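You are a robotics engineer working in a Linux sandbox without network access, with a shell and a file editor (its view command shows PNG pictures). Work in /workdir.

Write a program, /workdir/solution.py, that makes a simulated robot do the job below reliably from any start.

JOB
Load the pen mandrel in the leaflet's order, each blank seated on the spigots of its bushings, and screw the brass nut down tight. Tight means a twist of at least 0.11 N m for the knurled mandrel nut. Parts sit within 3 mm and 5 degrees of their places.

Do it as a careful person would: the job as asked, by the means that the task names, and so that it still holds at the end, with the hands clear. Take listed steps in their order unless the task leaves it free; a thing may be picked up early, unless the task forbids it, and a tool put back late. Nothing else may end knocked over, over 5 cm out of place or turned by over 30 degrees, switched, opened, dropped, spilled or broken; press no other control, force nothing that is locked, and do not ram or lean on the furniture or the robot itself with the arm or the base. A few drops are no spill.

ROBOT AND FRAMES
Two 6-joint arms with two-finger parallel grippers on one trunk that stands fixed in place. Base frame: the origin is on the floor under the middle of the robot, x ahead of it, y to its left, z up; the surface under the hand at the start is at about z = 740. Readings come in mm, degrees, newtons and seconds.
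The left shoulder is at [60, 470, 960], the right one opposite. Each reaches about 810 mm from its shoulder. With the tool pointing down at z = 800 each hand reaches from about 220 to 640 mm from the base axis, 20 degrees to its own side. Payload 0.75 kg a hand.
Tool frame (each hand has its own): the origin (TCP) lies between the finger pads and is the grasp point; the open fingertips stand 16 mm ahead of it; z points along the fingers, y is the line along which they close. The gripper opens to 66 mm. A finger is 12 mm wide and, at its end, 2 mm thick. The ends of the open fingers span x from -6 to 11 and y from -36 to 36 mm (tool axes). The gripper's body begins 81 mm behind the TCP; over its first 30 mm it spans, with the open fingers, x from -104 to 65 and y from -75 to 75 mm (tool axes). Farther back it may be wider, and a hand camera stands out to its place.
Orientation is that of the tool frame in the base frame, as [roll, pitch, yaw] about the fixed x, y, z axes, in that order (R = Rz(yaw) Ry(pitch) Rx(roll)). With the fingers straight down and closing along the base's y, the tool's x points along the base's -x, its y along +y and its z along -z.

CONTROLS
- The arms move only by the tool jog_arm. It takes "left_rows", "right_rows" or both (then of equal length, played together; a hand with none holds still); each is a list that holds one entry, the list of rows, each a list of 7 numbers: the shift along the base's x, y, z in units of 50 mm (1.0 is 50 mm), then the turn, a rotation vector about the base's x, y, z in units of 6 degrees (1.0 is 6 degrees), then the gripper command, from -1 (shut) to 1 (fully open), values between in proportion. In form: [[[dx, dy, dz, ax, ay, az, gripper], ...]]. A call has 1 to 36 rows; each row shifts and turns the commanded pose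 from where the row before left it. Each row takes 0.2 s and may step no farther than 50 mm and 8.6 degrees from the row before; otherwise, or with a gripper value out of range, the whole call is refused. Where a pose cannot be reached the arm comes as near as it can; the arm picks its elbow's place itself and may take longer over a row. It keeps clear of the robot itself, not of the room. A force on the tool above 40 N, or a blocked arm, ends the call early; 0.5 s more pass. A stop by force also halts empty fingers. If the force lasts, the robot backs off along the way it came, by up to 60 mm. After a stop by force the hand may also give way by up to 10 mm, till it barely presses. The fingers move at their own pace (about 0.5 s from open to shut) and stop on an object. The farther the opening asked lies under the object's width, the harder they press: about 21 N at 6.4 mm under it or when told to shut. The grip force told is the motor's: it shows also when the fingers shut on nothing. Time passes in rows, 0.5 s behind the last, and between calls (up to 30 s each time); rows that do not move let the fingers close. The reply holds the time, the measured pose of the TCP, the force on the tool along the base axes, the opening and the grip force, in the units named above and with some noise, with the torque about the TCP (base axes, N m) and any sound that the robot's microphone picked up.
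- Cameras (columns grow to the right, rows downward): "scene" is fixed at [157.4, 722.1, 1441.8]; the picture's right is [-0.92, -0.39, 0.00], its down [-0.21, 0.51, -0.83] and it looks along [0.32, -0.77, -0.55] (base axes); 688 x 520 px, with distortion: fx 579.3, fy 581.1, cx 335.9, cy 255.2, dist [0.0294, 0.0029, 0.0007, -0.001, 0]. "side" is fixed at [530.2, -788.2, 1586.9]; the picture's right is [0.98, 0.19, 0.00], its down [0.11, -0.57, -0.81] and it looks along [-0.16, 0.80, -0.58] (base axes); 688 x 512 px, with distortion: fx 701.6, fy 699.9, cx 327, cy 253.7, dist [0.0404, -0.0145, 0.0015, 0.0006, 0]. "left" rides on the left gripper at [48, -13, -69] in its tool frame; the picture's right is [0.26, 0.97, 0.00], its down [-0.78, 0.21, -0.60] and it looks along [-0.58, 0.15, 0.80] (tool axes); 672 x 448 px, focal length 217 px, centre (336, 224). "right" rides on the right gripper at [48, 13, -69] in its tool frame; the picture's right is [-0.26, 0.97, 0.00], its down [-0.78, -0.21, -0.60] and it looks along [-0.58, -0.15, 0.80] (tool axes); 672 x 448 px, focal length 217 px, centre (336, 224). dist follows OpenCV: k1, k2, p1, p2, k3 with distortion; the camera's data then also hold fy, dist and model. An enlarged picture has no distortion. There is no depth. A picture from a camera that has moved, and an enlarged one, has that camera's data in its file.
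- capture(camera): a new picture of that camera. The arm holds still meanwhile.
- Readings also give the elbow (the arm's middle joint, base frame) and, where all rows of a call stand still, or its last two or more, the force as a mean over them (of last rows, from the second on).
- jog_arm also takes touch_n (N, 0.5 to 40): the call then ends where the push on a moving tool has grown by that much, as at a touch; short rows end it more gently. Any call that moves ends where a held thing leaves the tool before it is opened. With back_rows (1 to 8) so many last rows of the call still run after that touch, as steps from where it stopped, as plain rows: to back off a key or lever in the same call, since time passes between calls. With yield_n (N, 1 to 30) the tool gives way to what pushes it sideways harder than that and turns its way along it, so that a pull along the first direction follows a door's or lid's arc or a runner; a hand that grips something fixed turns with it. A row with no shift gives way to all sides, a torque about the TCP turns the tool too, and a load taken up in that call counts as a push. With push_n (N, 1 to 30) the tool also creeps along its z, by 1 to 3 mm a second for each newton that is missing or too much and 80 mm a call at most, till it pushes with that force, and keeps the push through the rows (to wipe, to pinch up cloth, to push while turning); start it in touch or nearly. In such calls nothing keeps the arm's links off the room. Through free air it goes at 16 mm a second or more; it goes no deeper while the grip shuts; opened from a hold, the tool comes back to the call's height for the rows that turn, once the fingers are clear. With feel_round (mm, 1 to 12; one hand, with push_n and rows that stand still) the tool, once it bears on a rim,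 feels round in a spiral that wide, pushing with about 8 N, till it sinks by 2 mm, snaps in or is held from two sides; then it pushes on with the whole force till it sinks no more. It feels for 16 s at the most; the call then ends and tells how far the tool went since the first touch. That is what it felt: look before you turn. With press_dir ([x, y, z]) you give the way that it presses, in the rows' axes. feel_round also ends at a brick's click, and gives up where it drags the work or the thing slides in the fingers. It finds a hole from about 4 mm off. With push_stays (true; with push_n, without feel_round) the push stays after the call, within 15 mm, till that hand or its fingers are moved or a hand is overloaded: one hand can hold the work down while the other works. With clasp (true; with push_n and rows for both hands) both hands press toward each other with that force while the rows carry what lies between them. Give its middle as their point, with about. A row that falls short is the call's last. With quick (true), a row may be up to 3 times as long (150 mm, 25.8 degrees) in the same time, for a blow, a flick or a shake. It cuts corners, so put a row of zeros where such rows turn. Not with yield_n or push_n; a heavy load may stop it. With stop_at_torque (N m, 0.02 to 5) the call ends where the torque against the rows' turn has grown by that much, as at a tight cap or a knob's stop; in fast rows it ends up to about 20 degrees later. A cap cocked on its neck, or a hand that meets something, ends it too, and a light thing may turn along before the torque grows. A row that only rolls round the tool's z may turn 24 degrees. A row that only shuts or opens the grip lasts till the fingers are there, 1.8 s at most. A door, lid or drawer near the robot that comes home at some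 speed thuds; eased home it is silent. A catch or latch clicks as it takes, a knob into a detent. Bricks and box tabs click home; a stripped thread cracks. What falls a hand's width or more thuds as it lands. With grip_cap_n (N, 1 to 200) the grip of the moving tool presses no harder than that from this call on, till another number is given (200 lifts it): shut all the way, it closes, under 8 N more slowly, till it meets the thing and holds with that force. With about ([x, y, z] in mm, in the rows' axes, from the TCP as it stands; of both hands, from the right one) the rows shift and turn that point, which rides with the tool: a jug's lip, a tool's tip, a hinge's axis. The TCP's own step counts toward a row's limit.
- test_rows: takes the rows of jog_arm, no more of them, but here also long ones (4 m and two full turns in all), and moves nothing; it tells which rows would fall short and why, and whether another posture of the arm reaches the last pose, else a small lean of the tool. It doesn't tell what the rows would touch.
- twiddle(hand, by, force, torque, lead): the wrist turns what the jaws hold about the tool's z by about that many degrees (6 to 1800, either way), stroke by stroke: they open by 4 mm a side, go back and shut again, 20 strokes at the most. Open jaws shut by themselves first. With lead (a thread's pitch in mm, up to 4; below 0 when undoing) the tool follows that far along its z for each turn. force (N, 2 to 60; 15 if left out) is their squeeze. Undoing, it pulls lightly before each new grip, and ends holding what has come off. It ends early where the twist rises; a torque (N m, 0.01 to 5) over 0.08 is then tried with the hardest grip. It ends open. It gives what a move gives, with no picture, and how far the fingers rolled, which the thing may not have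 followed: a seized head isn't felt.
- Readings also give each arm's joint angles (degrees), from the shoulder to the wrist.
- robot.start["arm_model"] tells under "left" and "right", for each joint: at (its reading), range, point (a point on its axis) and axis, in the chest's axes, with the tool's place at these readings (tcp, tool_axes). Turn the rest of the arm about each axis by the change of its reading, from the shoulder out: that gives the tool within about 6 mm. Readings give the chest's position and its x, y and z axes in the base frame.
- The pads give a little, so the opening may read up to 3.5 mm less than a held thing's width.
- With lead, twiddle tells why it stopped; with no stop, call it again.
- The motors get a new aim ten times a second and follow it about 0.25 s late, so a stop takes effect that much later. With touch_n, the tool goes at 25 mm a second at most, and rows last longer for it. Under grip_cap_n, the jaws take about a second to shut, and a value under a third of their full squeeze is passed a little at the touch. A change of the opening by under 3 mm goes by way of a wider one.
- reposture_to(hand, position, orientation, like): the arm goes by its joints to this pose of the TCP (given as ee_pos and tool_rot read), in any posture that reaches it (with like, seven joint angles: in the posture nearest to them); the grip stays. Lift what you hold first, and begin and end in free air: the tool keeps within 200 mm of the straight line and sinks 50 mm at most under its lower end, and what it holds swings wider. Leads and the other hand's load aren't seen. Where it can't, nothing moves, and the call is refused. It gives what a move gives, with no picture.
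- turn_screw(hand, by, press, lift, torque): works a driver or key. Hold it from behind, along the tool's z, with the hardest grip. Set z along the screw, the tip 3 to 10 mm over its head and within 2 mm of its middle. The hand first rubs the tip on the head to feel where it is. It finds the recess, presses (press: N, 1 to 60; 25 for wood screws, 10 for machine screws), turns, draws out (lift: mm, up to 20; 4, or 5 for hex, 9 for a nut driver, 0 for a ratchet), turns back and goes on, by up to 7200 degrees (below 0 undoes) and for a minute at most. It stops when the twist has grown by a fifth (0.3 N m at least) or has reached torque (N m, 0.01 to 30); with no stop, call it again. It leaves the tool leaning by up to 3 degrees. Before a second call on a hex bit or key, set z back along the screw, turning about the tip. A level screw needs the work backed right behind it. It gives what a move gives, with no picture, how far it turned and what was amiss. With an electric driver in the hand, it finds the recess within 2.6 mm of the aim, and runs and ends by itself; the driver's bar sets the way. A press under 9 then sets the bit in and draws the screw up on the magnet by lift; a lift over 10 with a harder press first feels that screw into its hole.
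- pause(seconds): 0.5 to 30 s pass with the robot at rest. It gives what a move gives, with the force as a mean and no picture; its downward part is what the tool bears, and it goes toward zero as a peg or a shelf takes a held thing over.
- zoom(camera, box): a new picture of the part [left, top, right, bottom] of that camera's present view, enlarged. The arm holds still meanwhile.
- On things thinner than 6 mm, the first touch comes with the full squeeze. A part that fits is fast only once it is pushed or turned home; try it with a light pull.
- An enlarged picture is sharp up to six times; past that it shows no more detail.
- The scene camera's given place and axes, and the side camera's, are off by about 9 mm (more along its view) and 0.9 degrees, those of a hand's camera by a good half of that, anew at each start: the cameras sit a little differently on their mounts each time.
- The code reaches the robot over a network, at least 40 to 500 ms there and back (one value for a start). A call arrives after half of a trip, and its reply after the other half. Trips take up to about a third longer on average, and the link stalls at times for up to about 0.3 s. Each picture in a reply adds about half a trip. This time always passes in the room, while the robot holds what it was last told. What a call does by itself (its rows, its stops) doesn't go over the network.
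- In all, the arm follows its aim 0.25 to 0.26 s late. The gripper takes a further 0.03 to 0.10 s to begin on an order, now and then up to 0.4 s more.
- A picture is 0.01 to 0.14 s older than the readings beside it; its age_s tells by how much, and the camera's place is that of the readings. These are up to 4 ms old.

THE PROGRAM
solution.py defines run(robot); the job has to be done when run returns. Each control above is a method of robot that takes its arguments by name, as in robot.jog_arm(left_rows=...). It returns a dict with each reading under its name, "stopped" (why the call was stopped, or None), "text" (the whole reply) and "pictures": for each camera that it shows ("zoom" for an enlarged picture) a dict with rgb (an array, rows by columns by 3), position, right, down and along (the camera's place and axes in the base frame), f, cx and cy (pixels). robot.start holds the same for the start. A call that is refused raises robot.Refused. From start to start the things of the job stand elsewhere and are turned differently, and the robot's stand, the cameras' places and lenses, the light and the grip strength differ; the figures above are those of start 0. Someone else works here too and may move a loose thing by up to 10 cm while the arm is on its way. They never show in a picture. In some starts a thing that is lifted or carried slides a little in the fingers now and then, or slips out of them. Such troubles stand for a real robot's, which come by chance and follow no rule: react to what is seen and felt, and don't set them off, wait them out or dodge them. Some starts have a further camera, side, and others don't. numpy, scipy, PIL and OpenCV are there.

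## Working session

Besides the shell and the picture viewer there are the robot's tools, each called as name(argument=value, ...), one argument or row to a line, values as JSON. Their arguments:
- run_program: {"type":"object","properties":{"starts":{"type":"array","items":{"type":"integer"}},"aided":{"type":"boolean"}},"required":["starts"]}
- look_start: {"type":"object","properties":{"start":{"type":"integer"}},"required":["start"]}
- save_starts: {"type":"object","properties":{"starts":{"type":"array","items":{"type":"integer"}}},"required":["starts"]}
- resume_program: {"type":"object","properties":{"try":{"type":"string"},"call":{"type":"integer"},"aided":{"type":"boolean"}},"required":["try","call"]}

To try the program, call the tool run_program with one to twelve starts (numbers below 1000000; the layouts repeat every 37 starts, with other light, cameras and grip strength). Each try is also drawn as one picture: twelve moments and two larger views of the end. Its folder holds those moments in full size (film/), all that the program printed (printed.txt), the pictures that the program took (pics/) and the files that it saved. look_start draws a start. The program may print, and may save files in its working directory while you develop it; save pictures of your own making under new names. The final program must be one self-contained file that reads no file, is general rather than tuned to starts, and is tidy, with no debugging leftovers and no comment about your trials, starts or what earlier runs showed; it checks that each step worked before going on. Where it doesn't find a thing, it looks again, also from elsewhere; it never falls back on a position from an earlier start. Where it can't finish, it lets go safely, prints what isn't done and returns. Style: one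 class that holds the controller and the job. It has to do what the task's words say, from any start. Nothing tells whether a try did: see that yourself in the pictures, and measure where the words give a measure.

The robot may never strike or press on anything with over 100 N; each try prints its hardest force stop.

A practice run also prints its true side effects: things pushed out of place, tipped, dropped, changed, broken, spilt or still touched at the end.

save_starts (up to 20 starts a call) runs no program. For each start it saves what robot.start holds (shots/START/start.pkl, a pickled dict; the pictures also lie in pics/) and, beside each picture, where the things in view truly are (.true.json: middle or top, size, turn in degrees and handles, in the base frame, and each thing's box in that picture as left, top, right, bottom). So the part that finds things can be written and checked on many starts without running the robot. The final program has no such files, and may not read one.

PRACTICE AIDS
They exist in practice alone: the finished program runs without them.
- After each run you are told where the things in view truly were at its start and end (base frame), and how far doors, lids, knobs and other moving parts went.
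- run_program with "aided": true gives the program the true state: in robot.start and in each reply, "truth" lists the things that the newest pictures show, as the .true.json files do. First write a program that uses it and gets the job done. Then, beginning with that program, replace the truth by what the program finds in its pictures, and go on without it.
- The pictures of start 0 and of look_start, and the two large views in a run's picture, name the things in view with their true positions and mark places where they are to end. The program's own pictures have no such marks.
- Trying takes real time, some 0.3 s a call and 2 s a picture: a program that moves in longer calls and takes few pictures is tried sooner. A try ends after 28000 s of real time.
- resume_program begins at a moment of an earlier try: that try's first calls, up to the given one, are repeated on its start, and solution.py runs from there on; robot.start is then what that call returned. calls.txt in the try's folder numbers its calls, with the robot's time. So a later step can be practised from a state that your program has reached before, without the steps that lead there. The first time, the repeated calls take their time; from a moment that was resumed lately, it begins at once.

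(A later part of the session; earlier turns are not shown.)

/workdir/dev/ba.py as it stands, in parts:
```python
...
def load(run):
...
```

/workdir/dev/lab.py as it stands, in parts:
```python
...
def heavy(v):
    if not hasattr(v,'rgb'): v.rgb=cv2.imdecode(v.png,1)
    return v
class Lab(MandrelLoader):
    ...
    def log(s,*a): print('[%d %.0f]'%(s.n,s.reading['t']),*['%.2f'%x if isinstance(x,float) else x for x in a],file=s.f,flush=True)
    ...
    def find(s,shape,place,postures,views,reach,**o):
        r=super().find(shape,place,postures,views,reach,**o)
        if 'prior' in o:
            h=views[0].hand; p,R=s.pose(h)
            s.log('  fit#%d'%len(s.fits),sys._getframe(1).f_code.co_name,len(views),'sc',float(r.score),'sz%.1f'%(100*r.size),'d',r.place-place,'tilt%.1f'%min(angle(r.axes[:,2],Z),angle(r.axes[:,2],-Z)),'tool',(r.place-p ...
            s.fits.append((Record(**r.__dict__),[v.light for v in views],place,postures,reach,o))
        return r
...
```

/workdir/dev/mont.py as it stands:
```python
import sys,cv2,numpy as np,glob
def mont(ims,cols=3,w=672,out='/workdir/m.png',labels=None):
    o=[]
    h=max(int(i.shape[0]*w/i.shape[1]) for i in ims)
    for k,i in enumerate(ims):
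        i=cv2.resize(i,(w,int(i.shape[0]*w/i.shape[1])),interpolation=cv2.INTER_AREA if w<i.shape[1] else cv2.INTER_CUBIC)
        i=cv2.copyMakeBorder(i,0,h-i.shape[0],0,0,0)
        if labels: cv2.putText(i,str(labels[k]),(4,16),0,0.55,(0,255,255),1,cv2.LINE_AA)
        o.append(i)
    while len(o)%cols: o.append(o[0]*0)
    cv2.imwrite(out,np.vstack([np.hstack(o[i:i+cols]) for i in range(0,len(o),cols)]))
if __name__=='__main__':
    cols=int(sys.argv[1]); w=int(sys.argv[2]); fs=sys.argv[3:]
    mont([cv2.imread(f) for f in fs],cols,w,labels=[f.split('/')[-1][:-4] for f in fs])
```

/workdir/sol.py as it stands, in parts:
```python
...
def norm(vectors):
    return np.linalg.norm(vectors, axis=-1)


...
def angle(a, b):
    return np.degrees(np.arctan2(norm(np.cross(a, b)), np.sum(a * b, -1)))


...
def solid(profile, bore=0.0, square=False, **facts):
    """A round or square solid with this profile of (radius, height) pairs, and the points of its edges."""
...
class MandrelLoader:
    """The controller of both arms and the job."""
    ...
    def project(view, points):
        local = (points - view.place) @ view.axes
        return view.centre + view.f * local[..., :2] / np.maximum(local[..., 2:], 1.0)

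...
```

```bash
cd /workdir; cat src/60_room.py src/70_stock.py; cat dev/lab.py; cat dev/ed.py dev/sm.sh dev/L.sh dev/lg.sh; cat build.py
```

```text
    # ---------------------------------------------------------------- keeping clear

    @staticmethod
    def skin(part):
        return part.place + part.shape.points[::4] @ part.axes.T

    @staticmethod
    def slab(thing):
        """Points on a rectangular thing, a little under its top."""
        grid = np.meshgrid(*(np.linspace(-n / 2, n / 2, n // 5 + 1) for n in thing.size[:2]), [thing.size[2] - 4])
        return thing.place + np.stack(grid, -1).reshape(-1, 3) @ thing.axes.T

    @staticmethod
    def post(foot, top, radius):
        ring = radius * np.array([level(heading) for heading in range(0, 360, 60)])
        return (np.linspace(foot, top, int(norm(top - foot) / 4) + 2)[:, None] + ring).reshape(-1, 3)

    def obstacles(self, around=None, without=None, rod=True):
        """Points on all that stands on the table."""
        clouds = [self.clutter, *(self.skin(part) for part in self.loose + self.loaded if part is not without)]
        for board in self.boards:
            feet = [board.place + along * board.axes[:, 0] for along in PEGS]
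            clouds += [self.slab(board), *(self.post(foot + BOARD[2] * Z, foot + PEG_TOP * Z, 3.5) for foot in feet
                                           if without is None or norm((without.place - foot)[:2]) > 9)]
        if self.mandrel:
            collar = self.mandrel.collar
            clouds += [self.slab(self.mandrel), collar + ROD_FOOT.points[::3]]
            clouds += [self.post(collar, self.mandrel.tip, ROD_RADIUS)] * rod
        cloud = np.vstack(clouds)
        return cloud if around is None else cloud[norm(cloud[:, :2] - around[:2]) < 260]

    def clearance(self, hand, joints, width, cloud, load=None):
        """The least gap between these points or the table and the arm, its fingers and what they hold."""
        place, axes = self.forward(hand, joints)
        local = (cloud - place) @ axes
        corners = place + CORNERS @ axes.T
        gaps = [40.0, corners[:, 2].min() - TABLE - 5, norm(np.maximum(corners - STAND, 0)[:, ::2]).min()]
        near = local[norm(local + 60 * Z) < 170]
        if len(near):
            folded = np.c_[near[:, 0], np.abs(near[:, 1]) - width / 2, near[:, 2]]
            gaps.append((folded @ FINGER[:, :3].T - FINGER[:, 3]).max(1).min())
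            gaps += [norm(near - np.clip(near, *box)).min() - 3 for box in BODY]
            if load:
                inside = (near - load.place) @ load.axes
                gaps.append(norm(inside - Z * np.clip(inside[:, 2:], load.shape.low, load.shape.high)).min()
                            - 1.2 * load.shape.radius)
        tall = cloud[cloud[:, 2] > TABLE + 70]
        wrist = place - HAND * axes[:, 2]
        elbow = self.shoulder(hand) + turn(Z * joints[0]) @ turn(Y * joints[1]) @ UPPER
        for end in (wrist + 50 * axes[:, 2], elbow) if len(tall) else ():
            shares = np.clip((tall - wrist) @ (end - wrist) / norm(end - wrist) ** 2, 0, 1)
            gaps.append(norm(tall - wrist - shares[:, None] * (end - wrist)).min() - 50)
        return min(gaps)

    def raised(self, hand, joints, height, inward):
        """The joints with the hand lifted to a height and drawn toward the shoulder, as far as that needs."""
        place, axes = self.forward(hand, joints)
        toward = unit((self.shoulder(hand) - place) * [1, 1, 0])
        place[2] = max(place[2], height)
        for way in range(inward, 200, 20):
            found = self.inverse(hand, place + way * toward, axes, JOINT_RANGE + np.outer([0, 0, 0, 1, 1, 1], [-20, 20]))
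            if found is not None and found[2] > JOINT_RANGE[2, 0] + 10:
                return np.clip(found, *JOINT_RANGE.T)
        return joints

    def travel(self, hand, goal):
        """Takes the arm to these joint angles by the first way that keeps well clear of everything."""
        if self.mandrel and SIDE[hand] * self.pose(OTHER[hand])[0][1] > 60 - PARK[1] and not self.held[OTHER[hand]]:
            self.park(OTHER[hand])
        self.follow(hand, goal)

    def follow(self, hand, goal):
        start, cloud, width = self.joints(hand), self.obstacles(), self.reading[hand + "_width"]
        ends = [(self.forward(hand, q)[0], self.clearance(hand, q, width, cloud, self.held[hand])) for q in (start, goal)]
        detours = [(0, 0), (880, 0), (1030, 0), (880, 60), (1050, 60), (1090, 120)]
        best = None
        for up, down in sorted(product(range(len(detours)), repeat=2), key=sum):
            path = [start, self.raised(hand, start, *detours[up]), self.raised(hand, goal, *detours[down]), goal]
            spare = 0.0
            for joints in np.vstack([np.linspace(a, b, int(np.abs((b - a) / [2, 2, 2, 5, 5, 8]).max()) + 1,
                                                 endpoint=False) for a, b in zip(path, path[1:])]):
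                place = self.forward(hand, joints)[0]
                wanted = min(22, *(gap - 2 + 0.15 * norm(place - end) for end, gap in ends))
                floor = min(TABLE + 90, *(end[2] - 5 for end, _ in ends))
                spare = min(spare, place[2] - floor, self.clearance(hand, joints, width, cloud, self.held[hand]) - wanted)
                if best and spare <= best[0]:
                    break
            if best is None or spare > best[0]:
                best = spare, path
            if spare == 0:
                break
        if best[0] < -12:
            raise RuntimeError(f"no clear way for the {hand} arm")
        self.retrim(hand, -self.trim[hand])
        self.play(hand, [joints for joints in best[1][1:3] for _ in range(2)] + [goal], rest=2)
        self.take_up_slack(hand)

    def station(self, hand, pose):
        """The joint angles of a survey or parking pose, mirrored for the right hand."""
        x, y, z, heading, lean = pose
        return self.inverse(hand, np.array([x, y * SIDE[hand], z], float), attitude(heading * SIDE[hand], lean))

    def park(self, hand):
        self.follow(hand, self.station(hand, PARK))

    # ---------------------------------------------------------------- taking stock

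    def stations(self, hand):
        """The joint angles from which a hand looks over the table, somewhat other ones for each further survey."""
        change = min(len(self.surveys), 1) * np.r_[18 * level(140 * len(self.surveys))[:2], 10, 0, 0]
        poses = [(self.station(hand, pose + change), self.station(hand, pose)) for pose in SURVEY]
        return [usual if varied is None else varied for varied, usual in poses]

    def survey(self):
        """Looks over the whole table with both hands, and finds the mandrel, the loose parts and all else."""
        views = []
        for hand in HANDS:
            self.park(OTHER[hand])
            self.set_opening(hand, FULL_OPEN)
            for joints in self.stations(hand):
                self.travel(hand, joints)
                views.append(self.capture(hand))
        if not self.mandrel and self.calibrate(views) > 0.15:
            raise RuntimeError("the pictures of the table do not agree")
        self.chart(views)
        self.take_stock(self.blobs(views))
        self.surveys.append(len(self.loaded))

    def chart(self, views):
        for view in views:
            view.layers = self.colours(view)
        self.relief, self.off_table = self.heights(views), self.ground(4 * np.argwhere(~self.table_top(views)[::4, ::4]))
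        self.boards = [board for board in self.rectangles(self.votes(views, "wood", TABLE + BOARD[2])[0], BOARD, 4)
                       if board.score > 0.66]
        if not self.mandrel:
            plate = self.rectangles(self.votes(views, "plate", TABLE + PLATE[2])[0], PLATE, 1)[0]
            plate.collar = plate.place + COLLAR_TOP * Z
            plate.tip, plate.seen = plate.collar + ROD_LENGTH * Z, False
            self.mandrel = plate
        self.loose = []
        self.note_clutter()

    def note_clutter(self):
        """Turns the map of heights into points, but for the things whose shape is known."""
        ground, relief = self.ground(np.stack(np.indices(MAP_CELLS), -1)), self.relief.copy()
        for thing in [self.mandrel, *self.boards]:
            relief[(np.abs((ground - thing.place) @ thing.axes)[..., :2] < np.divide(thing.size[:2], 2) + 8).all(-1)] = 0
        for part in self.loose:
            for along in np.linspace(part.shape.low, part.shape.high, 4):
                relief[norm((ground - part.place - along * part.axes[:, 2])[..., :2]) < part.shape.radius + 10] = 0
        relief = cv2.morphologyEx(relief, cv2.MORPH_OPEN, np.ones((4, 4)))[::3, ::3]
        lower = cv2.erode(relief, np.ones((3, 3)))
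        self.clutter = np.vstack([ground[::3, ::3][(relief > height - 4) & (lower <= height + 4)] + height * Z
                                  for height in range(8, 280, 8)])

    def sights(self, camera, places):
        """How good a camera's view of each of these places is; nought where something is in the way."""
        rays = unit(camera.place - places)
        steps = places[:, None] + rays[:, None] * np.arange(30, 280, 6)[:, None]
        cells = np.clip((steps[..., :2] - MAP_CORNER) / CELL, 0, np.subtract(MAP_CELLS, 1)).astype(int)
        blocked = (steps[..., 2] < TABLE + cv2.dilate(self.relief, np.ones((5, 5)))[cells[..., 0], cells[..., 1]]).any(1)
        by_rod = (norm((steps - self.mandrel.tip)[..., :2]) < 14) & (steps[..., 2] < self.mandrel.tip[2] + 10)
        blocked |= by_rod.any(1) & (norm((places - self.mandrel.tip)[:, :2]) > 5)
        free = self.framed(camera, self.project(camera, places), 40) & ~self.behind_fingers(camera, places, 7)
        slant = np.exp(-((angle(rays, Z) - 30) / 25) ** 2)
        return free * np.where(blocked, 0.1, 1) * slant * (300 / norm(camera.place - places)) ** 2

    def inspect(self, places, spans):
        """Enlarged pictures of each place, from two of the survey's poses that lie well apart."""
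        stations = [(hand, joints) for hand in HANDS[::-1] for joints in self.stations(hand)]
        cameras = [self.camera_at(hand, *self.forward(hand, joints)) for hand, joints in stations]
        merit = np.array([self.sights(camera, places) for camera in cameras])
        rays = np.array([camera.place - places for camera in cameras])
        first = merit.argmax(0)
        second = (merit * np.minimum(angle(rays, rays[first, range(len(places))]), 40) ** 2).argmax(0)
        views = [[] for _ in places]
        for number, (hand, joints) in enumerate(stations):
            wanted = np.flatnonzero((first == number) | (second == number))
            if len(wanted):
                self.travel(hand, joints)
            for i in wanted:
                views[i].append(self.zoom(hand, places[i], spans[i]))
        return views

    @staticmethod
    def postures(shape, tilts):
        """The ways in which a part can rest with its axis so far from the vertical."""
        return [turn(Z * heading) @ turn(Y * tilt) for tilt in tilts if shape.sided or tilt <= 90
                for heading in range(0, (90 if shape.square else 1) if tilt % 180 == 0 else
                                     180 if tilt == 90 and not shape.sided else 360, 15)]

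    def support(self, place):
        """The height of the table, board or plate under a place."""
        return TABLE + max([thing.size[2] for thing in [self.mandrel, *self.boards] if (
            np.abs((place - thing.place) @ thing.axes)[:2] < np.divide(thing.size[:2], 2) + 2).all()], default=0)

    def identify(self, blob, views):
        """The best fits of the kinds of part that have the blob's colour: standing or lying, else askew."""
        found = []
        for groups in ([(0,), (180,), (90,)], [(25, 45, 65, 115, 135, 155)]):
            for (kind, shape), tilts in product(SHAPES.items(), groups):
                if shape.colour != blob.colour or not self.postures(shape, tilts) or kind == "washer" and tilts[0] > 30:
                    continue
                part = self.find(shape, blob.place, self.postures(shape, tilts), views, max(0.7 * shape.high, 10),
                                 keep=2, tilt=8)
                part.kind, part.gap = kind, self.skin(part)[:, 2].min() - self.support(part.place)
                part.merit = part.score - 0.1 * min((part.gap / 6) ** 2, 1 if part.gap > 0 else 4)
                found.append(part)
            if max(part.score for part in found) > 0.52 or blob.strength < 0.55:
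                break
        return found

    def take_stock(self, blobs):
        """Tells the parts among the blobs by enlarged pictures, and measures the mandrel."""
        mandrel = self.mandrel
        screws = mandrel.place + np.array(list(product((-25, 25), (-35, 35), [0]))) @ mandrel.axes.T
        blobs = [blob for blob in blobs if norm((blob.place - mandrel.collar)[:2]) > 18
                 and norm((blob.place - screws)[:, :2]).min() > 5 and blob.place[0] < 690 and abs(blob.place[1]) < 440]
        missing = [kind for kind, _ in ORDER[len(self.loaded):]]
        for batch in (blobs[:len(missing) + 2], blobs[len(missing) + 2:len(missing) + 10]):
            if not missing or not batch:
                break
            views = self.inspect(np.array([blob.place for blob in batch] + [mandrel.collar] * (not mandrel.seen)),
                                 [50 if blob.colour == "grey" else 80 for blob in batch] + [60])
            if not mandrel.seen:
                foot = self.find(ROD_FOOT, mandrel.collar, [UPRIGHT], views[-1], 10)
                mandrel.collar, mandrel.tip, mandrel.seen = foot.place, foot.place + ROD_LENGTH * Z, True
            things = []
            for blob in batch:
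                fits = sorted(self.identify(blob, views.pop(0)), key=lambda part: -part.merit)
                if all(norm(fits[0].place - other.place) > 9 for other in self.loose + [thing[0] for thing in things]):
                    things.append(fits)
            table = [[next((part for part in fits if part.kind == kind and part.merit > 0.38), None)
                      for kind in missing] for fits in things]
            merits = np.array([[part.merit if part else 0 for part in row] for row in table]).reshape(-1, len(missing))
            for row, column in zip(*optimize.linear_sum_assignment(merits, maximize=True)):
                if table[row][column]:
                    self.loose.append(self.upright(table[row][column]))
                    missing.remove(self.loose[-1].kind)
        self.note_clutter()

import sys,os,pickle,time,traceback; sys.path[:0]=['/workdir','/workdir/dev']
from sol import *
import sol
np.set_printoptions(precision=1,suppress=True,linewidth=200)
isp=lambda t:any(w in t['name'] for w in('spacer','bushing','blank','washer','mandrel nut'))
STATE=('n','errors','aim','trim','sagging','surveys','opening','held','loose','loaded','boards','mandrel','clutter','relief','mounts','off_table')
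def light(v):
    return Record(**{k:x for k,x in v.__dict__.items() if k not in('layers','edges','soft_edges','rgb','light')},png=cv2.imencode('.png',v.rgb)[1])
def heavy(v):
    if not hasattr(v,'rgb'): v.rgb=cv2.imdecode(v.png,1)
    return v
class Lab(MandrelLoader):
    """logs everything to log.txt, keeps views"""
    def __init__(s,robot,state=None):
        s.views=[]; s.n=0; s.f=open('log.txt','w'); s.trace=[]; s.ident=[]; s.fits=[]
        if 'right' not in robot.start.get('pictures',{}) or 'left' not in robot.start['pictures']:
            st=dict(robot.pause(seconds=.5)); st['pictures']={h:robot.capture(camera=h)['pictures'][h] for h in HANDS}; robot.start=st
        super().__init__(robot); s.truth=robot.start.get('truth'); s.views=[]
        if state:
            d=pickle.load(open(state,'rb')); s.n=d.pop('n')+3; s.__dict__.update(d)
            for p in s.loose: p.shape=SHAPES[p.kind]; s.upright(p)
            for p,(k,sh) in zip(s.loaded,ORDER): p.shape=sh
    def log(s,*a): print('[%d %.0f]'%(s.n,s.reading['t']),*['%.2f'%x if isinstance(x,float) else x for x in a],file=s.f,flush=True)
    def checkpoint(s,tag):
        s.log('checkpoint',tag)
        pickle.dump({k:getattr(s,k) for k in STATE},open('state_%s.pkl'%tag,'wb'))
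    def call(s,name,**kw):
        r=super().call(name,**kw); s.n+=1
        if r.get('truth'): s.truth=r['truth']
        if 'left_ee_pos' in r: s.trace.append(dict(n=s.n,t=r['t'],name=name,**{h:(s.aim[h].copy(),s.joints(h),s.where(h),r[h+'_ft_force'],r[h+'_torque'],r[h+'_width']) for h in HANDS}))
        x=[l for l in r['text'].split('\n') if l and not l.startswith(('left_','right_','chest','t:','taken')) and 'joints allow' not in l and 'stops so far' not in l and 'times; it has' not in l]
        if x: s.log('SAYS',name,str(x)[:300])
        return r
    def view_of(s,h,p):
        v=super().view_of(h,p); v.call=s.n; v.light=light(v); s.views.append(v.light); return v
    def calibrate(s,views):
        r=super().calibrate(views); s.log('calib',float(r))
        for v in views: s.place_view(v.light)
        return r
    def save(s):
        pickle.dump((s.views,s.trace,s.ident),open('views.pkl','wb')); pickle.dump(s.fits,open('fits.pkl','wb')); s.log('cpu',time.process_time())
    def identify(s,blob,views):
        r=super().identify(blob,views); s.ident.append((blob,[v.light for v in views])); r.sort(key=lambda p:-p.merit)
        s.log('blob',blob.colour,float(blob.strength),blob.place,*['%s %.2f g%.0f z%.1f'%(p.kind[:3],p.score,p.gap,p.axes[2,2]) for p in r[:4]]); return r
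    def find(s,shape,place,postures,views,reach,**o):
        r=super().find(shape,place,postures,views,reach,**o)
        if 'prior' in o:
            h=views[0].hand; p,R=s.pose(h)
            s.log('  fit#%d'%len(s.fits),sys._getframe(1).f_code.co_name,len(views),'sc',float(r.score),'sz%.1f'%(100*r.size),'d',r.place-place,'tilt%.1f'%min(angle(r.axes[:,2],Z),angle(r.axes[:,2],-Z)),'tool',(r.place-p)@R)
            s.fits.append((Record(**r.__dict__),[v.light for v in views],place,postures,reach,o))
        return r
    def glide(s,h,point,target,axes,*a,**o):
        n=s.n; r=super().glide(h,point,target,axes,*a,**o); s.log('  glide',s.n-n,'err',s.where(h,point)-target,'tilt%.1f'%norm(turn_of(axes@s.pose(h)[1].T))); return r
    def feel_down(s,h,rim,depth):
        n=s.n; r=super().feel_down(h,rim,depth); m=s.mouth(s.held[h]); zs=np.array([t['pos'][2] for t in s.trace if t['n']>n and 'pos' in t])-rim[2]
        st=zs[1:][np.abs(np.diff(zs))<.3] if len(zs)>1 else []
        s.log('  feel',r,s.n-n,'err',s.where(h,m)-rim,'stall',len(st),float(np.median(st)) if len(st) else '','F',s.reading[h+'_ft_force'],'rimz',float(rim[2])); return r
    def nudge(s,h,point,target,axes,*a,**k):
        p0=s.where(h,point); super().nudge(h,point,target,axes,*a,**k); c=s.creep[h]
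        s.trace[-1].update(err=s.where(h,point)-target,asked=target-p0,hand=h,way=c.way.copy(),pos=s.where(h,point),tilt=turn_of(axes@s.pose(h)[1].T))
    def stroke(s,h,nut,start):
        r=super().stroke(h,nut,start); s.log('  stroke',h,float(r[0]),r[1],'nut',nut.place,'back',s.pose(h)[0]-nut.place); return r
def offline(state):
    m=MandrelLoader.__new__(MandrelLoader); m.__dict__.update(pickle.load(open(state,'rb')))
    for p in m.loose: p.shape=SHAPES[p.kind]
    return m
def overlay(m,shape,place,axes,view,half=None,col=(0,255,0)):
    img=heavy(view).rgb[...,::-1].astype(np.float32); img=np.clip(255*(img/np.percentile(img,99))**.7,0,255).astype(np.uint8).copy()
    for p in m.outline(shape,place,axes,view)[1] if shape else (): cv2.circle(img,tuple(int(x) for x in np.round(p*16)),10,col,-1,cv2.LINE_AA,4)
    if half:
        x,y=m.project(view,place).astype(int); img=cv2.copyMakeBorder(img,half*2,half*2,half*2,half*2,0)[y+half:y+3*half,x+half:x+3*half]
    return img
def _wrap(name,after=None):
    inner=getattr(Lab,name)
    def f(s,*a,**k):
        try: r=inner(s,*a,**k)
        except Exception as e:
            if not getattr(e,'seen',0):
                e.seen=1; s.log('TROUBLE in',name,type(e).__name__[:7],e); s.checkpoint('t%d'%s.n)
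                if not isinstance(e,RuntimeError): s.log('TRACE',traceback.format_exc())
            raise
        if after: after(s,r,*a)
        return r
    setattr(Lab,name,f)
_wrap('advance',lambda s,r:s.checkpoint('p%d'%len(s.loaded)))
_wrap('recover',lambda s,r:s.log('RECOVERED',len(s.loaded)))
_wrap('choose',lambda s,o:s.log('PLAN',o.part.kind,o.hand,o.way,float(o.cost),'RELAY' if o.spot else '','up%.1f'%o.part.axes[2,2]))
_wrap('survey',lambda s,r:(s.log('STOCK',' '.join('%s%s'%(p.kind[:2],np.round(p.place).astype(int)) for p in s.loose)),s.log('rod',s.mandrel.tip,float(min(norm((s.mandrel.tip-s.shoulder(h))[:2]) for h in HANDS))),s.checkpoint('s%d'%len(s.surveys))))
_wrap('sweep',lambda s,r,*a:s.log('SWEEP',r[0],float(angle(r[1][:,2],-Z))))
_wrap('start_nut',lambda s,r,*a:s.checkpoint('nut'))
def main(robot,state=None,recover=False,attempts=5):
    m=Lab(robot,state); sol.ATTEMPTS=attempts
    sol.print=lambda *a:m.log('PRINT',*a)
    try:
        if recover: m.recover()
        m.work()
    finally: m.save()
def sub(f,a,b):
    f='/workdir/src/'+f; s=open(f).read(); assert s.count(a)==1,(f,a,s.count(a)); open(f,'w').write(s.replace(a,b))
def cut(f,a,b,new):
    """replace from marker a up to (not including) marker b"""
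    f='/workdir/src/'+f; s=open(f).read(); assert s.count(a)==1,(f,a,s.count(a)); i=s.index(a); j=s.index(b,i) if b else len(s); open(f,'w').write(s[:i]+new+s[j:])
#!/bin/bash
# sm.sh NNN : summary of all starts of a run
for d in /workdir/runs/$1_start*; do echo "== $(basename $d) $(grep -m1 ' rod ' $d/log.txt | sed 's/.*rod//;s/  */ /g') plans $(grep -c PLAN $d/log.txt) relays $(grep -c RELAY $d/log.txt) strokes $(grep -c stroke $d/log.txt) $(grep SWEEP $d/log.txt | sed 's/.*SWEEP//' | tr '\n' ' ') $(tail -1 $d/log.txt)"; grep -E "TROUBLE|PRINT [^T]|PRINT The|SAYS|RECOVERED" $d/log.txt | grep -v "torque grew" | cut -c1-150 | head -${2:-12}; done
L () 
{ 
    sed -e 's/  */ /g' -e 's/\[ /[/g' runs/$1/log.txt | awk -v a=$2 -v b=$3 '{n=substr($1,2)+0; if(n>=a&&n<=b) print}' | grep -v -E "blob|checkpoint|PRINT" | cut -c1-140
}
#!/bin/bash
# lg.sh RUN [grep -v pattern] [lines]
grep -vE "${2:-glide}" /workdir/runs/$1/log.txt | sed -e 's/  */ /g' -e 's/\[ /[/g' -e 's/look_in_hand/hand/' | cut -c1-150 | tail -${3:-70}
import glob
open('/workdir/sol.py','w').write(''.join(open(f).read() for f in sorted(glob.glob('/workdir/src/*.py'))))
```

```bash
cd /workdir; bash dev/sm.sh 037 | cut -c1-170; cat dev/tr.py; cat dev/why.py; cat dev/t34.py
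```

```text
== 037_start43  [405.3 113.7 944.2] 496.15 plans 11 relays 0 strokes 11  left 0.00  [1123 1488] cpu 125.39
[425 489] TROUBLE in advance Runtime the fingers met something on their way down to the yellow blank
[511 642] RECOVERED 4
[855 964] TROUBLE in advance Runtime the fingers met something on their way down to the nut
[913 1086] RECOVERED 8
[1123 1488] PRINT The mandrel is loaded and the nut is tight.
== 037_start44  [448.6 15.2 941.5] 598.17 plans 9 relays 0 strokes 20  left 32.00  [982 1240] cpu 88.28
[510 565] SAYS jog_arm ['stopped in row 1 (right hand): the force on the tool passed its limit at 40 N (the readings are from after the stop); the com
[510 565] TROUBLE in advance Runtime the right arm stopped: stopped in row 1 (right hand): the force on the tool passed its limit at 40 N (the reading
[532 594] RECOVERED 5
[982 1240] PRINT The mandrel is loaded and the nut is tight.
== 037_start45  [393.7 -32.9 941.1] 549.92 plans 6 relays 0 strokes 0  [832 1287] cpu 181.87
[523 625] TROUBLE in choose Runtime the spacer lies where neither hand can take it
[625 850] RECOVERED 6
[625 850] TROUBLE in advance Runtime the spacer is nowhere to be seen
[724 1045] RECOVERED 6
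[724 1045] TROUBLE in advance Runtime the spacer is nowhere to be seen
[826 1260] RECOVERED 6
[826 1260] TROUBLE in choose Runtime the spacer lies where neither hand can take it
[832 1287] PRINT Not in place: spacer, washer, nut.
== 037_start47  [397.8 115.2 943.2] 489.89 plans 6 relays 0 strokes 0  [701 1336] cpu 151.79
[102 235] TROUBLE in advance Runtime the fingers met something on their way down to the spacer
[204 451] RECOVERED 0
[429 763] TROUBLE in advance Runtime the middle bushing is no longer where it was seen
[519 963] RECOVERED 3
[580 1060] SAYS jog_arm ['heard: thud']
[582 1063] TROUBLE in advance Runtime the middle bushing is not seen on the rod
[695 1312] RECOVERED 3
[695 1312] TROUBLE in advance Runtime the middle bushing is nowhere to be seen
[701 1336] PRINT Not in place: middle bushing, yellow blank, end bushing, spacer, washer, nut.
== 037_start51  [398.5 123.3 944.3] 484.51 plans 11 relays 1 strokes 14  left 0.00  [1020 1849] cpu 127.58
[753 1195] TROUBLE in advance Runtime the nut is no longer where it was seen
[811 1341] RECOVERED 8
[1020 1849] PRINT The mandrel is loaded and the nut is tight.
== 037_start53  [399. 71.9 946.6] 522.85 plans 13 relays 1 strokes 15  left 0.00  [1288 2328] cpu 173.56
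[254 447] TROUBLE in advance Runtime the rod's tip cannot be made out
[376 694] RECOVERED 2
[765 1238] TROUBLE in advance Runtime the fingers met something on their way down to the washer
[836 1406] RECOVERED 7
[929 1540] TROUBLE in advance Runtime the fingers met something on their way down to the nut
[989 1690] RECOVERED 8
[1288 2328] PRINT The mandrel is loaded and the nut is tight.
== 037_start71  [396.4 66.3 940. ] 525.49 plans 8 relays 0 strokes 0  [960 1322] cpu 134.15
[509 591] TROUBLE in advance Runtime the rod's tip cannot be made out
[613 773] RECOVERED 4
[650 826] TROUBLE in advance Runtime the rod's tip cannot be made out
[752 1001] RECOVERED 4
[789 1053] TROUBLE in advance Runtime the rod's tip cannot be made out
[892 1231] RECOVERED 4
[936 1289] TROUBLE in advance Runtime the rod's tip cannot be made out
[960 1322] PRINT Not in place: yellow blank, end bushing, spacer, washer, nut.
== 037_start78  [444.5 -31.7 942.5] 583.04 plans 12 relays 2 strokes 20  right 24.00  [1093 1774] cpu 141.54
[763 1076] TROUBLE in advance Runtime the nut is no longer where it was seen
[821 1214] RECOVERED 8
[1093 1774] PRINT The mandrel is loaded and the nut is tight.
== 037_start79  [398.1 70.4 942. ] 523.42 plans 10 relays 1 strokes 11  left 0.00  [920 1180] cpu 105.85
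[920 1180] PRINT The mandrel is loaded and the nut is tight.
== 037_start93  [498.2 66.8 945.3] 595.43 plans 11 relays 2 strokes 22  left 32.00  [1174 1533] cpu 102.17
[1174 1533] PRINT The mandrel is loaded and the nut is tight.
from lab import *
V,T,_=pickle.load(open('/workdir/runs/%s/views.pkl'%sys.argv[1],'rb')); a,b=int(sys.argv[2]),int(sys.argv[3]); last=None
I=lambda x:' '.join('%d'%v for v in np.round(x))
for t in T:
    if 'hand' in t and a<=t['n']<=b:
        aim,q,p,F,M,w=t[t['hand']]
        print(t['n'],'ask',I(t['asked']*10),'| e',I(t['err']*10),'|',''.join('-0+'[int(x)+1] for x in t['way']),'lag',I((aim-q)*100),'| dq',I((q-last)*100) if last is not None else I(q),*(['| F',I(F),'z%.1f'%t['pos'][2]] if len(sys.argv)>4 else [])); last=q
from lab import *
def why(m,part,shape):
    cloud=m.obstacles(without=part); rows=[]
    for o in m.grasps(part,shape,False):
        w=o.held.width+16
        g=[m.clearance(o.hand,j,w,cloud) for j in o.path]
        # which cloud
        parts={'clut':m.clutter,'rod':m.post(m.mandrel.collar,m.mandrel.tip,3),'plate':np.vstack([m.slab(m.mandrel),m.mandrel.collar+ROD_FOOT.points]),**{p.kind[:3]+str(i):m.skin(p) for i,p in enumerate(m.loose+m.loaded) if p is not part},**{'b%d'%i:m.slab(b) for i,b in enumerate(m.boards)}}
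        worst=sorted((min(m.clearance(o.hand,j,w,c) for j in o.path),k) for k,c in parts.items())[:2]
        rows.append((min(g),o.hand,o.way,o.cost,worst))
    rows.sort(key=lambda r:-r[0]); print(part.kind,part.place,part.axes[:,2]*10,len(rows))
    for r in rows[:12]: print('  gap %.1f %s %s c%.1f'%r[:4],' '.join('%s %.1f'%(k,g) for g,k in r[4]))
if __name__=='__main__':
    m=offline('/workdir/runs/'+sys.argv[1]); kind,shape=ORDER[len(m.loaded)]
    for p in m.loose:
        if p.kind==kind: why(m,p,shape)
from lab import *
import glob,re
m=MandrelLoader.__new__(MandrelLoader); rows=[]
for d in sorted(glob.glob('/workdir/runs/03[67]_start*')):
    F=pickle.load(open(d+'/fits.pkl','rb')); names={int(a):b for a,b in re.findall(r'fit#(\d+) (\w+)',open(d+'/log.txt').read())}
    for i,(r,views,place,postures,reach,o) in enumerate(F):
        if names[i]!='look_in_hand': continue
        v=heavy(views[0]); fs=[m.find(r.shape,place,[p],[v],reach,**o) for p in postures]
        t=[turn_of(swing(postures[0][:,2],f.axes[:,2]))@v.pose[1][:,1] for f in fs]; sc=[f.score for f in fs]
        old=turn_of(swing(postures[0][:,2],r.axes[:,2]))@v.pose[1][:,1]
        rows.append((old,t[0],sc[0],r.score))
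        if abs(old)>3.5 or max(sc)>sc[0]+0.04 or sc[0]<0.42: print(d[-11:],i,'r%.1f h%.0f'%(r.shape.radius,r.shape.high),'old %.1f %.2f |'%(old,r.score),' '.join('%.1f %.2f |'%x for x in zip(t,sc)))
        del v.rgb,v.edges,v.soft_edges
rows=np.array(rows); print(len(rows),np.percentile(np.abs(rows[:,1]),[50,90,99]))
```

```bash
cd /workdir/dev; . ./L.sh; cd ..; L 037_start43 400 426 | head -14; cd dev; python3 tr.py 037_start43 408 425 | cut -c1-150; cd ..; L 037_start53 745 765 | head; cd dev; python3 tr.py 037_start53 748 765 | cut -c1-150
```

```text
[407 475] glide 8 err [0.1 0.2 1. ] tilt1.1
[408 475] fit#29 refit 2 sc 0.91 sz-1.1 d [-0.5 -0.3 1.6] tilt0.8 tool [6.1 -0.3 39.1]
[425 489] glide 17 err [1.5 0.2 3.4] tilt1.5
[425 489] TROUBLE in advance Runtime the fingers met something on their way down to the yellow blank
409 ask -6 -5 -30 | e -10 7 -2 | 0+0--+ lag -11 63 -10 -34 -60 43 | dq -52 51 60 2 62 -22
410 ask 10 -7 -30 | e 4 4 3 | 00++-0 lag -14 25 55 29 -45 -8 | dq 3 0 60 22 -121 23
411 ask -4 -4 -30 | e 0 -3 11 | 00+--0 lag -13 21 78 -27 -53 -1 | dq -1 3 35 -21 -66 -6
412 ask 0 3 -30 | e 8 6 12 | 00++-0 lag -13 27 61 4 -42 -13 | dq -1 -6 51 42 -67 12
413 ask -8 -6 -30 | e -8 -11 14 | 00+--- lag -10 25 76 2 -51 -31 | dq -2 0 35 -64 -64 -15
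414 ask 8 11 -30 | e 10 0 12 | 00++-0 lag -13 29 61 17 -23 -8 | dq 2 -4 50 62 -82 -7
415 ask -10 0 -30 | e -7 8 -23 | 00+--0 lag -17 20 7 -20 25 -21 | dq 4 5 102 -37 -120 12
416 ask 7 -8 9 | e -10 7 -14 | 0000-0 lag -14 18 14 -14 -43 -12 | dq -3 2 7 0 -9 -3
417 ask 10 -7 14 | e 4 11 -10 | 000+-0 lag -15 19 19 11 -58 -12 | dq 2 -1 -5 38 -5 0
418 ask -4 -11 10 | e -1 -12 -8 | 000--0 lag -16 24 9 -3 -3 -14 | dq 1 -4 9 -61 -54 1
419 ask 1 12 8 | e -2 12 -11 | 000++0 lag -15 21 13 17 -6 -10 | dq -1 3 -4 47 57 -3
420 ask 2 -12 11 | e -6 -11 -10 | 000--0 lag -13 22 9 -2 -4 -2 | dq -3 -2 4 -49 -48 -8
421 ask 6 11 10 | e 1 16 -11 | 000++0 lag -13 19 19 5 -17 -7 | dq 1 4 -9 70 58 5
422 ask -1 -16 11 | e 1 -14 19 | 00--+0 lag -14 17 -13 -5 1 -16 | dq 1 2 -64 -62 34 9
423 ask -1 14 -19 | e 9 2 21 | 000++0 lag -12 17 -15 3 28 -14 | dq -2 -1 -6 57 34 -1
424 ask -9 -2 -15 | e -4 -2 14 | 000-+0 lag -15 13 -6 -9 16 -16 | dq 2 4 -9 -52 22 1
425 ask 4 2 -14 | e 15 2 28 | 000+00 lag -15 -7 62 -4 -55 -21 | dq 0 19 -68 57 65 6
[746 1215] glide 7 err [-0.7 0.5 1.8] tilt0.5
[747 1215] fit#57 refit 2 sc 0.86 sz0.4 d [0.3 -0.2 -0.6] tilt0.5 tool [14.1 -0.2 29.6]
[765 1238] glide 18 err [-0.2 -0.7 3.8] tilt1.3
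[765 1238] TROUBLE in advance Runtime the fingers met something on their way down to the washer
748 ask 11 -7 -30 | e -5 3 -1 | 0+0+-- lag 8 63 33 102 -43 -104 | dq -69 52 65 34 40 -61
749 ask 5 -3 -30 | e -1 -26 27 | 0+0+-- lag 12 73 38 44 9 -51 | dq -4 24 -18 49 -72 -57
750 ask 1 26 -30 | e 2 0 -8 | 0+00+- lag 12 52 23 -1 30 3 | dq 1 33 -2 15 51 -76
751 ask -2 0 -30 | e 2 4 -1 | 0+0+-0 lag 11 59 26 31 -41 -8 | dq 0 34 -5 17 -11 -7
752 ask -2 -4 -30 | e 2 -10 13 | 0+0+-- lag 12 63 43 46 -39 -65 | dq -1 31 -22 3 -31 9
753 ask -2 10 -30 | e 0 -7 0 | 0+000- lag 13 51 43 20 -22 -43 | dq -1 38 -22 -6 12 -33
754 ask 0 7 -30 | e 6 -6 15 | 0+0+-- lag 8 73 21 31 -10 -35 | dq 5 18 0 24 -22 -22
755 ask -6 6 -28 | e -2 -15 15 | 0+0-00 lag 11 73 20 -39 22 -2 | dq -3 12 1 -12 -32 -14
756 ask 2 15 -19 | e -9 1 6 | 000-++ lag 8 25 12 7 38 16 | dq 4 0 7 -51 32 36
757 ask 9 -1 -14 | e 3 -20 29 | 00++-- lag 9 20 114 72 -59 -75 | dq -2 4 -14 63 -43 5
758 ask -3 20 -20 | e -2 3 13 | 000-+0 lag 10 16 41 -16 -10 -18 | dq -1 5 -20 -53 94 3
759 ask 2 -3 -15 | e 9 -11 32 | 000000 lag 9 16 41 -45 25 3 | dq 2 0 -20 31 -15 -18
760 ask -9 11 -27 | e 4 1 22 | 000-++ lag 9 21 11 -71 35 56 | dq 0 -6 10 -26 26 13
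761 ask -4 -1 -23 | e 16 -30 38 | 00++-- lag 11 13 120 6 -35 -61 | dq -2 8 -11 78 -78 4
762 ask -16 30 -30 | e 1 -4 17 | 000-++ lag 9 16 27 -30 28 26 | dq 2 -3 -6 -108 85 25
763 ask -1 4 -24 | e -1 -7 29 | 000-++ lag 9 14 40 -27 19 38 | dq -1 2 -19 -28 21 12
764 ask 1 7 -27 | e 0 -6 27 | 000-++ lag 8 14 22 -47 48 51 | dq 1 1 -1 -1 0 2
765 ask 0 6 -27 | e -2 -7 26 | 000-++ lag 10 14 19 -65 55 71 | dq -2 0 2 2 -1 -4
```

```bash
cd /workdir/dev; cat > t35.py <<'E'
from lab import *
import glob,re
m=MandrelLoader.__new__(MandrelLoader); rows=[]
for d in sorted(glob.glob('/workdir/runs/03[67]_start*')):
    F=pickle.load(open(d+'/fits.pkl','rb')); names={int(a):b for a,b in re.findall(r'fit#(\d+) (\w+)',open(d+'/log.txt').read())}
    for i,(r,views,place,postures,reach,o) in enumerate(F):
        if names[i]!='see_tip': continue
        v=views[-1]; el=90-angle(v.place-r.place,Z); dd=r.place-place
        rows.append((len(views),el,r.score,*dd))
        if el<22 or r.score<.5 or (len(views)==2 and norm(dd)>3): print(d[-11:],i,len(views),'el %.0f sc %.2f'%(el,r.score),dd,'dist %.0f'%norm(v.place-r.place),len(r.shape.profile))
rows=np.array(rows)
for n in(1,2):
    a=rows[rows[:,0]==n]; print(n,len(a),'sc',np.percentile(a[:,2],[5,25,50,95])*100,'dxy',np.percentile(norm(a[:,3:5]),[50,90,99]),'dz',np.percentile(a[:,5],[1,10,50,90,99]))
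E
python3 t35.py | cut -c1-150 | head -60
```

```text
036_start37 24 1 el 16 sc 0.57 [-0.6  0.1  0.8] dist 96 4
036_start37 25 2 el -7 sc 0.58 [0.1 0.3 0.1] dist 93 4
036_start39 31 1 el 31 sc 0.12 [-0.3 -0.1 -0.2] dist 117 4
036_start39 32 2 el 18 sc 0.38 [ 0.8 -1.7 -1.9] dist 107 4
036_start39 47 1 el 62 sc 0.00 [ 0. -0.  0.] dist 148 4
036_start39 48 2 el 56 sc 0.00 [ 0. -0.  0.] dist 122 4
036_start39 54 1 el 10 sc 0.63 [0.4 0.6 1.3] dist 97 4
036_start39 55 2 el -14 sc 0.63 [-0.7 -0.3  0.2] dist 97 4
036_start41 12 1 el 19 sc 0.78 [ 3.9 -1.5  0.1] dist 102 4
036_start41 13 2 el -3 sc 0.56 [ 0.  -0.1  0. ] dist 92 4
036_start56 26 2 el 5 sc 0.75 [-0.8 -0.5  0.6] dist 105 4
037_start47 32 1 el 18 sc 0.54 [-3.5 -0.3 -1. ] dist 95 4
037_start47 33 2 el -2 sc 0.39 [ -8.6 -14.2  -6.1] dist 106 4
037_start51 13 2 el 8 sc 0.73 [0.5 0.7 0.6] dist 92 4
037_start53 17 1 el 40 sc 0.00 [0. 0. 0.] dist 114 4
037_start53 18 2 el 24 sc 0.34 [ 2.4 -1.3  0.1] dist 100 4
037_start71 11 2 el 9 sc 0.72 [ 0.1 -0.1 -0. ] dist 84 4
037_start71 17 1 el 39 sc 0.00 [ 0.  0. -0.] dist 97 4
037_start71 18 2 el 19 sc 0.37 [ 0.4 -0.4 -0.4] dist 81 4
037_start71 31 1 el 25 sc 0.00 [ 0.  0. -0.] dist 101 4
037_start71 32 2 el 6 sc 0.28 [ 2.7 -0.3 -1.2] dist 96 4
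037_start71 38 1 el 26 sc 0.00 [-0.  0. -0.] dist 99 4
037_start71 39 2 el 4 sc 0.31 [-0.5  0.5 -1.2] dist 90 4
037_start71 45 1 el 26 sc 0.00 [0. 0. 0.] dist 100 4
037_start71 46 2 el 4 sc 0.30 [-0.1  0.2 -0.9] dist 92 4
037_start71 52 1 el 27 sc 0.00 [-0.  0.  0.] dist 100 4
037_start71 53 2 el 5 sc 0.29 [-0.2  0.1 -0.9] dist 89 4
037_start78 13 2 el 6 sc 0.64 [ 0.1 -0.2  0.1] dist 102 4
037_start78 43 2 el 13 sc 0.77 [ 0.  -0.2  0.2] dist 105 4
037_start93 25 2 el 14 sc 0.76 [-0.6 -0.3  0.6] dist 91 4
037_start93 54 1 el 50 sc 0.41 [-1.3 -0.9 -0.6] dist 111 8
037_start93 55 2 el 41 sc 0.47 [ 0.4 -0.8 -0.8] dist 98 8
1 122 sc [ 0.6 67.3 76.9 91.5] dxy [0.9 2.3 4.3] dz [-6.1 -3.1 -0.3  1.2  2.1]
2 122 sc [37.1 67.7 77.6 90.4] dxy [0.5 1.  2.7] dz [-1.8 -0.7  0.   0.6  1.2]
```

```bash
cd /workdir/dev; cat vf.py; python3 vf.py 037_start47 32 33 037_start71 32 39 | cut -c1-150
```

```text
from lab import *
from mont import mont
m=MandrelLoader.__new__(MandrelLoader); ims=[];lab=[]
for a in sys.argv[1:]:
    if 'start' in a: run=a; F=pickle.load(open('/workdir/runs/%s/fits.pkl'%run,'rb')); continue
    r,views=F[int(a)][:2]; v=views[-1]; ims.append(overlay(m,r.shape,r.place,r.axes,v)); lab.append('%s #%s %.2f'%(run[9:],a,r.score))
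mont(ims,3,448,labels=lab)
```

View /workdir/m.png

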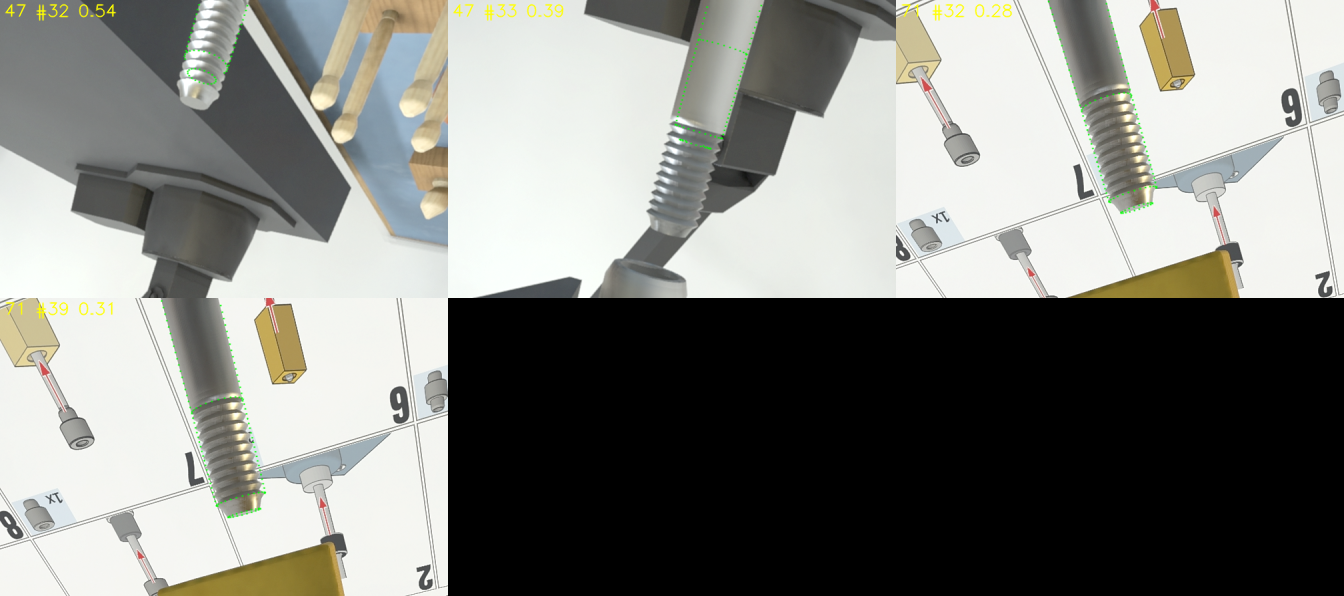

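```bash
cd /workdir/dev; cat > t36.py <<'E'
from lab import *
import glob,re
m=MandrelLoader.__new__(MandrelLoader); cases=[]
for d in sorted(glob.glob('/workdir/runs/03[67]_start*')):
    F=pickle.load(open(d+'/fits.pkl','rb')); names={int(a):b for a,b in re.findall(r'fit#(\d+) (\w+)',open(d+'/log.txt').read())}
    for i,(r,views,place,postures,reach,o) in enumerate(F):
        if names[i]!='see_tip' or r.score<.2: continue
        v=views[-1]; el=90-angle(v.place-r.place,Z)
        if el<30 or i%5==0: cases.append((d[-7:],i,el,r,v,place))
def model(kind,old):
    pr=old.profile; k=np.flatnonzero((pr[:,0]==3))[0]; base=list(pr[:k+1]); low=pr[k,1]
    base=base+([(3,-11)] if low<-11 else [])
    top=max(low,-11)
    if kind=='A': return old
    if kind=='B': return solid(base+[(2.99,-1.5),(2,0)])
    if kind=='C': return solid(base+[(2.9+0.01*(n%2),z) for n,z in enumerate(np.arange(-1.5,top+.5,-1.0)[::-1])]+[(2,0)])
    if kind=='D': return solid(base+[(2.9+0.01*(n%2),z) for n,z in enumerate(np.arange(-1.5,top+.5,-2.0)[::-1])]+[(2,0)])
rng=np.random.default_rng(0); res={k:[] for k in 'ABCD'}
for name,i,el,r,v,place in cases:
    heavy(v); ref=r.place.copy()
    if name=='start47' and i in(32,33): ref=None
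    P=[(place if ref is None else ref)+rng.normal(0,2.5,3) for _ in range(3)]; out=[]
    for k in res:
        sh=model(k,r.shape); e=[]
        for p in P:
            f=m.find(sh,p,[UPRIGHT],[v],9,shift=3,prior=p); rr=place if ref is None else ref
            e.append((norm(m.project(v,f.place)-m.project(v,rr))*norm(rr-v.place)/v.f,f.score))
        if ref is not None: res[k]+=[(el,*x) for x in e]
        out.append(k+' '+' '.join('%.1f/%.0f'%(a,100*b) for a,b in e))
    if ref is None: print(name,i,*out,sep=' | ')
    del v.rgb,v.edges,v.soft_edges
for k,a in res.items():
    a=np.array(a)
    for nm,s in(('low',a[:,0]<30),('high',a[:,0]>=30)):
        b=a[s]; print(k,nm,len(b),'err',np.round(np.percentile(b[:,1],[50,90,97])*100),'>1.3:',(b[:,1]>1.3).sum(),'sc',np.round(100*np.percentile(b[:,2],[3,25,50])))
E
time python3 t36.py | cut -c1-170 | head -60
```

```text
start47 | 32 | A 3.8/54 3.8/54 5.7/62 | B 5.7/65 5.7/64 5.7/66 | C 5.7/71 5.8/71 5.7/71 | D 5.7/67 5.7/68 5.7/67
start47 | 33 | A 2.9/63 7.8/68 2.9/63 | B 2.9/84 2.9/84 2.9/84 | C 2.9/57 2.9/57 2.9/57 | D 1.8/43 2.9/65 2.9/65
A low 78 err [ 11. 520. 927.] >1.3: 13 sc [40. 59. 65.]
A high 129 err [ 4. 72. 99.] >1.3: 3 sc [49. 66. 75.]
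B low 78 err [ 10. 160. 601.] >1.3: 9 sc [46. 76. 82.]
B high 129 err [  5.  74. 154.] >1.3: 5 sc [57. 69. 76.]
C low 78 err [ 10. 148. 320.] >1.3: 8 sc [27. 62. 65.]
C high 129 err [ 10.  90. 308.] >1.3: 10 sc [37. 45. 51.]
D low 78 err [  9. 156. 253.] >1.3: 9 sc [24. 66. 71.]
D high 129 err [  6.  75. 115.] >1.3: 4 sc [45. 54. 60.]
real	0m52.168s
user	0m53.821s
sys	0m2.984s
```

```bash
cd /workdir/dev; sed -i 's/    if ref is None: print(name,i,\*out,sep=.*/    if ref is None or max(x[1] for x in res["B"][-3:]+res["D"][-3:])>1.3: print(name,i,"el%.0f"%el,*out,sep=" | ")/' t36.py; python3 t36.py | cut -c1-170 | head -30
```

```text
start37 | 24 | el16 | A 4.9/53 0.0/57 4.9/53 | B 4.8/49 0.0/69 4.9/49 | C 3.2/63 0.0/73 3.2/63 | D 0.0/71 0.0/71 0.0/71
start39 | 25 | el45 | A 0.8/75 0.8/75 0.8/74 | B 0.9/75 3.0/63 6.3/62 | C 0.9/49 2.9/43 0.9/49 | D 0.9/58 0.9/58 0.9/58
start39 | 32 | el18 | A 0.0/75 0.0/75 0.0/75 | B 10.8/58 0.1/88 0.1/87 | C 0.0/79 0.1/78 0.0/79 | D 2.6/48 0.0/79 0.0/79
start39 | 54 | el10 | A 5.9/49 0.0/63 4.4/44 | B 0.0/81 0.0/81 4.4/53 | C 0.0/69 0.0/69 0.0/69 | D 0.0/73 0.0/73 0.0/73
start41 | 13 | el-3 | A 1.0/46 0.6/46 6.9/42 | B 1.0/61 0.6/56 6.9/54 | C 2.2/34 0.6/31 1.0/28 | D 2.2/33 0.6/40 1.1/27
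start46 | 25 | el49 | A 0.4/84 0.4/84 0.4/84 | B 0.4/83 0.4/83 0.4/83 | C 2.9/43 0.4/54 0.4/54 | D 2.9/53 0.4/63 0.4/63
start43 | 25 | el56 | A 1.5/63 1.5/63 1.5/63 | B 1.5/67 1.5/67 1.5/67 | C 1.5/44 4.1/38 1.5/44 | D 1.5/53 1.5/53 1.5/53
start47 | 32 | el18 | A 3.8/54 3.8/54 5.7/62 | B 5.7/65 5.7/64 5.7/66 | C 5.7/71 5.8/71 5.7/71 | D 5.7/67 5.7/68 5.7/67
start47 | 33 | el-2 | A 2.9/63 7.8/68 2.9/63 | B 2.9/84 2.9/84 2.9/84 | C 2.9/57 2.9/57 2.9/57 | D 1.8/43 2.9/65 2.9/65
start53 | 18 | el24 | A 0.0/68 0.0/68 6.6/62 | B 0.0/64 0.0/64 6.5/45 | C 1.3/30 0.0/62 6.5/54 | D 0.2/17 0.0/65 4.9/52
start71 | 11 | el9 | A 0.5/39 1.8/44 0.1/59 | B 1.8/48 0.1/76 0.1/76 | C 1.1/49 0.1/62 0.1/62 | D 1.8/31 1.7/37 0.1/66
start71 | 18 | el19 | A 0.0/74 4.5/0 0.0/74 | B 0.0/79 4.5/0 0.0/79 | C 0.0/74 4.5/0 0.0/74 | D 0.0/77 4.5/0 0.0/77
start71 | 32 | el6 | A 13.6/80 0.1/63 0.1/55 | B 0.1/73 0.1/85 0.1/73 | C 0.4/26 2.5/53 0.1/78 | D 0.1/38 2.5/56 0.1/80
start71 | 39 | el4 | A 9.6/32 0.1/62 0.1/62 | B 1.5/33 0.1/81 0.1/81 | C 2.6/62 0.1/70 0.1/70 | D 1.5/22 0.1/73 0.1/73
start71 | 46 | el4 | A 0.1/61 0.1/61 0.1/61 | B 0.1/82 0.1/82 0.1/82 | C 0.0/67 0.0/67 2.0/25 | D 0.0/71 0.0/72 2.5/47
A low 78 err [ 11. 520. 927.] >1.3: 13 sc [40. 59. 65.]
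A high 129 err [ 4. 72. 99.] >1.3: 3 sc [49. 66. 75.]
B low 78 err [ 10. 160. 601.] >1.3: 9 sc [46. 76. 82.]
B high 129 err [  5.  74. 154.] >1.3: 5 sc [57. 69. 76.]
C low 78 err [ 10. 148. 320.] >1.3: 8 sc [27. 62. 65.]
C high 129 err [ 10.  90. 308.] >1.3: 10 sc [37. 45. 51.]
D low 78 err [  9. 156. 253.] >1.3: 9 sc [24. 66. 71.]
D high 129 err [  6.  75. 115.] >1.3: 4 sc [45. 54. 60.]
```

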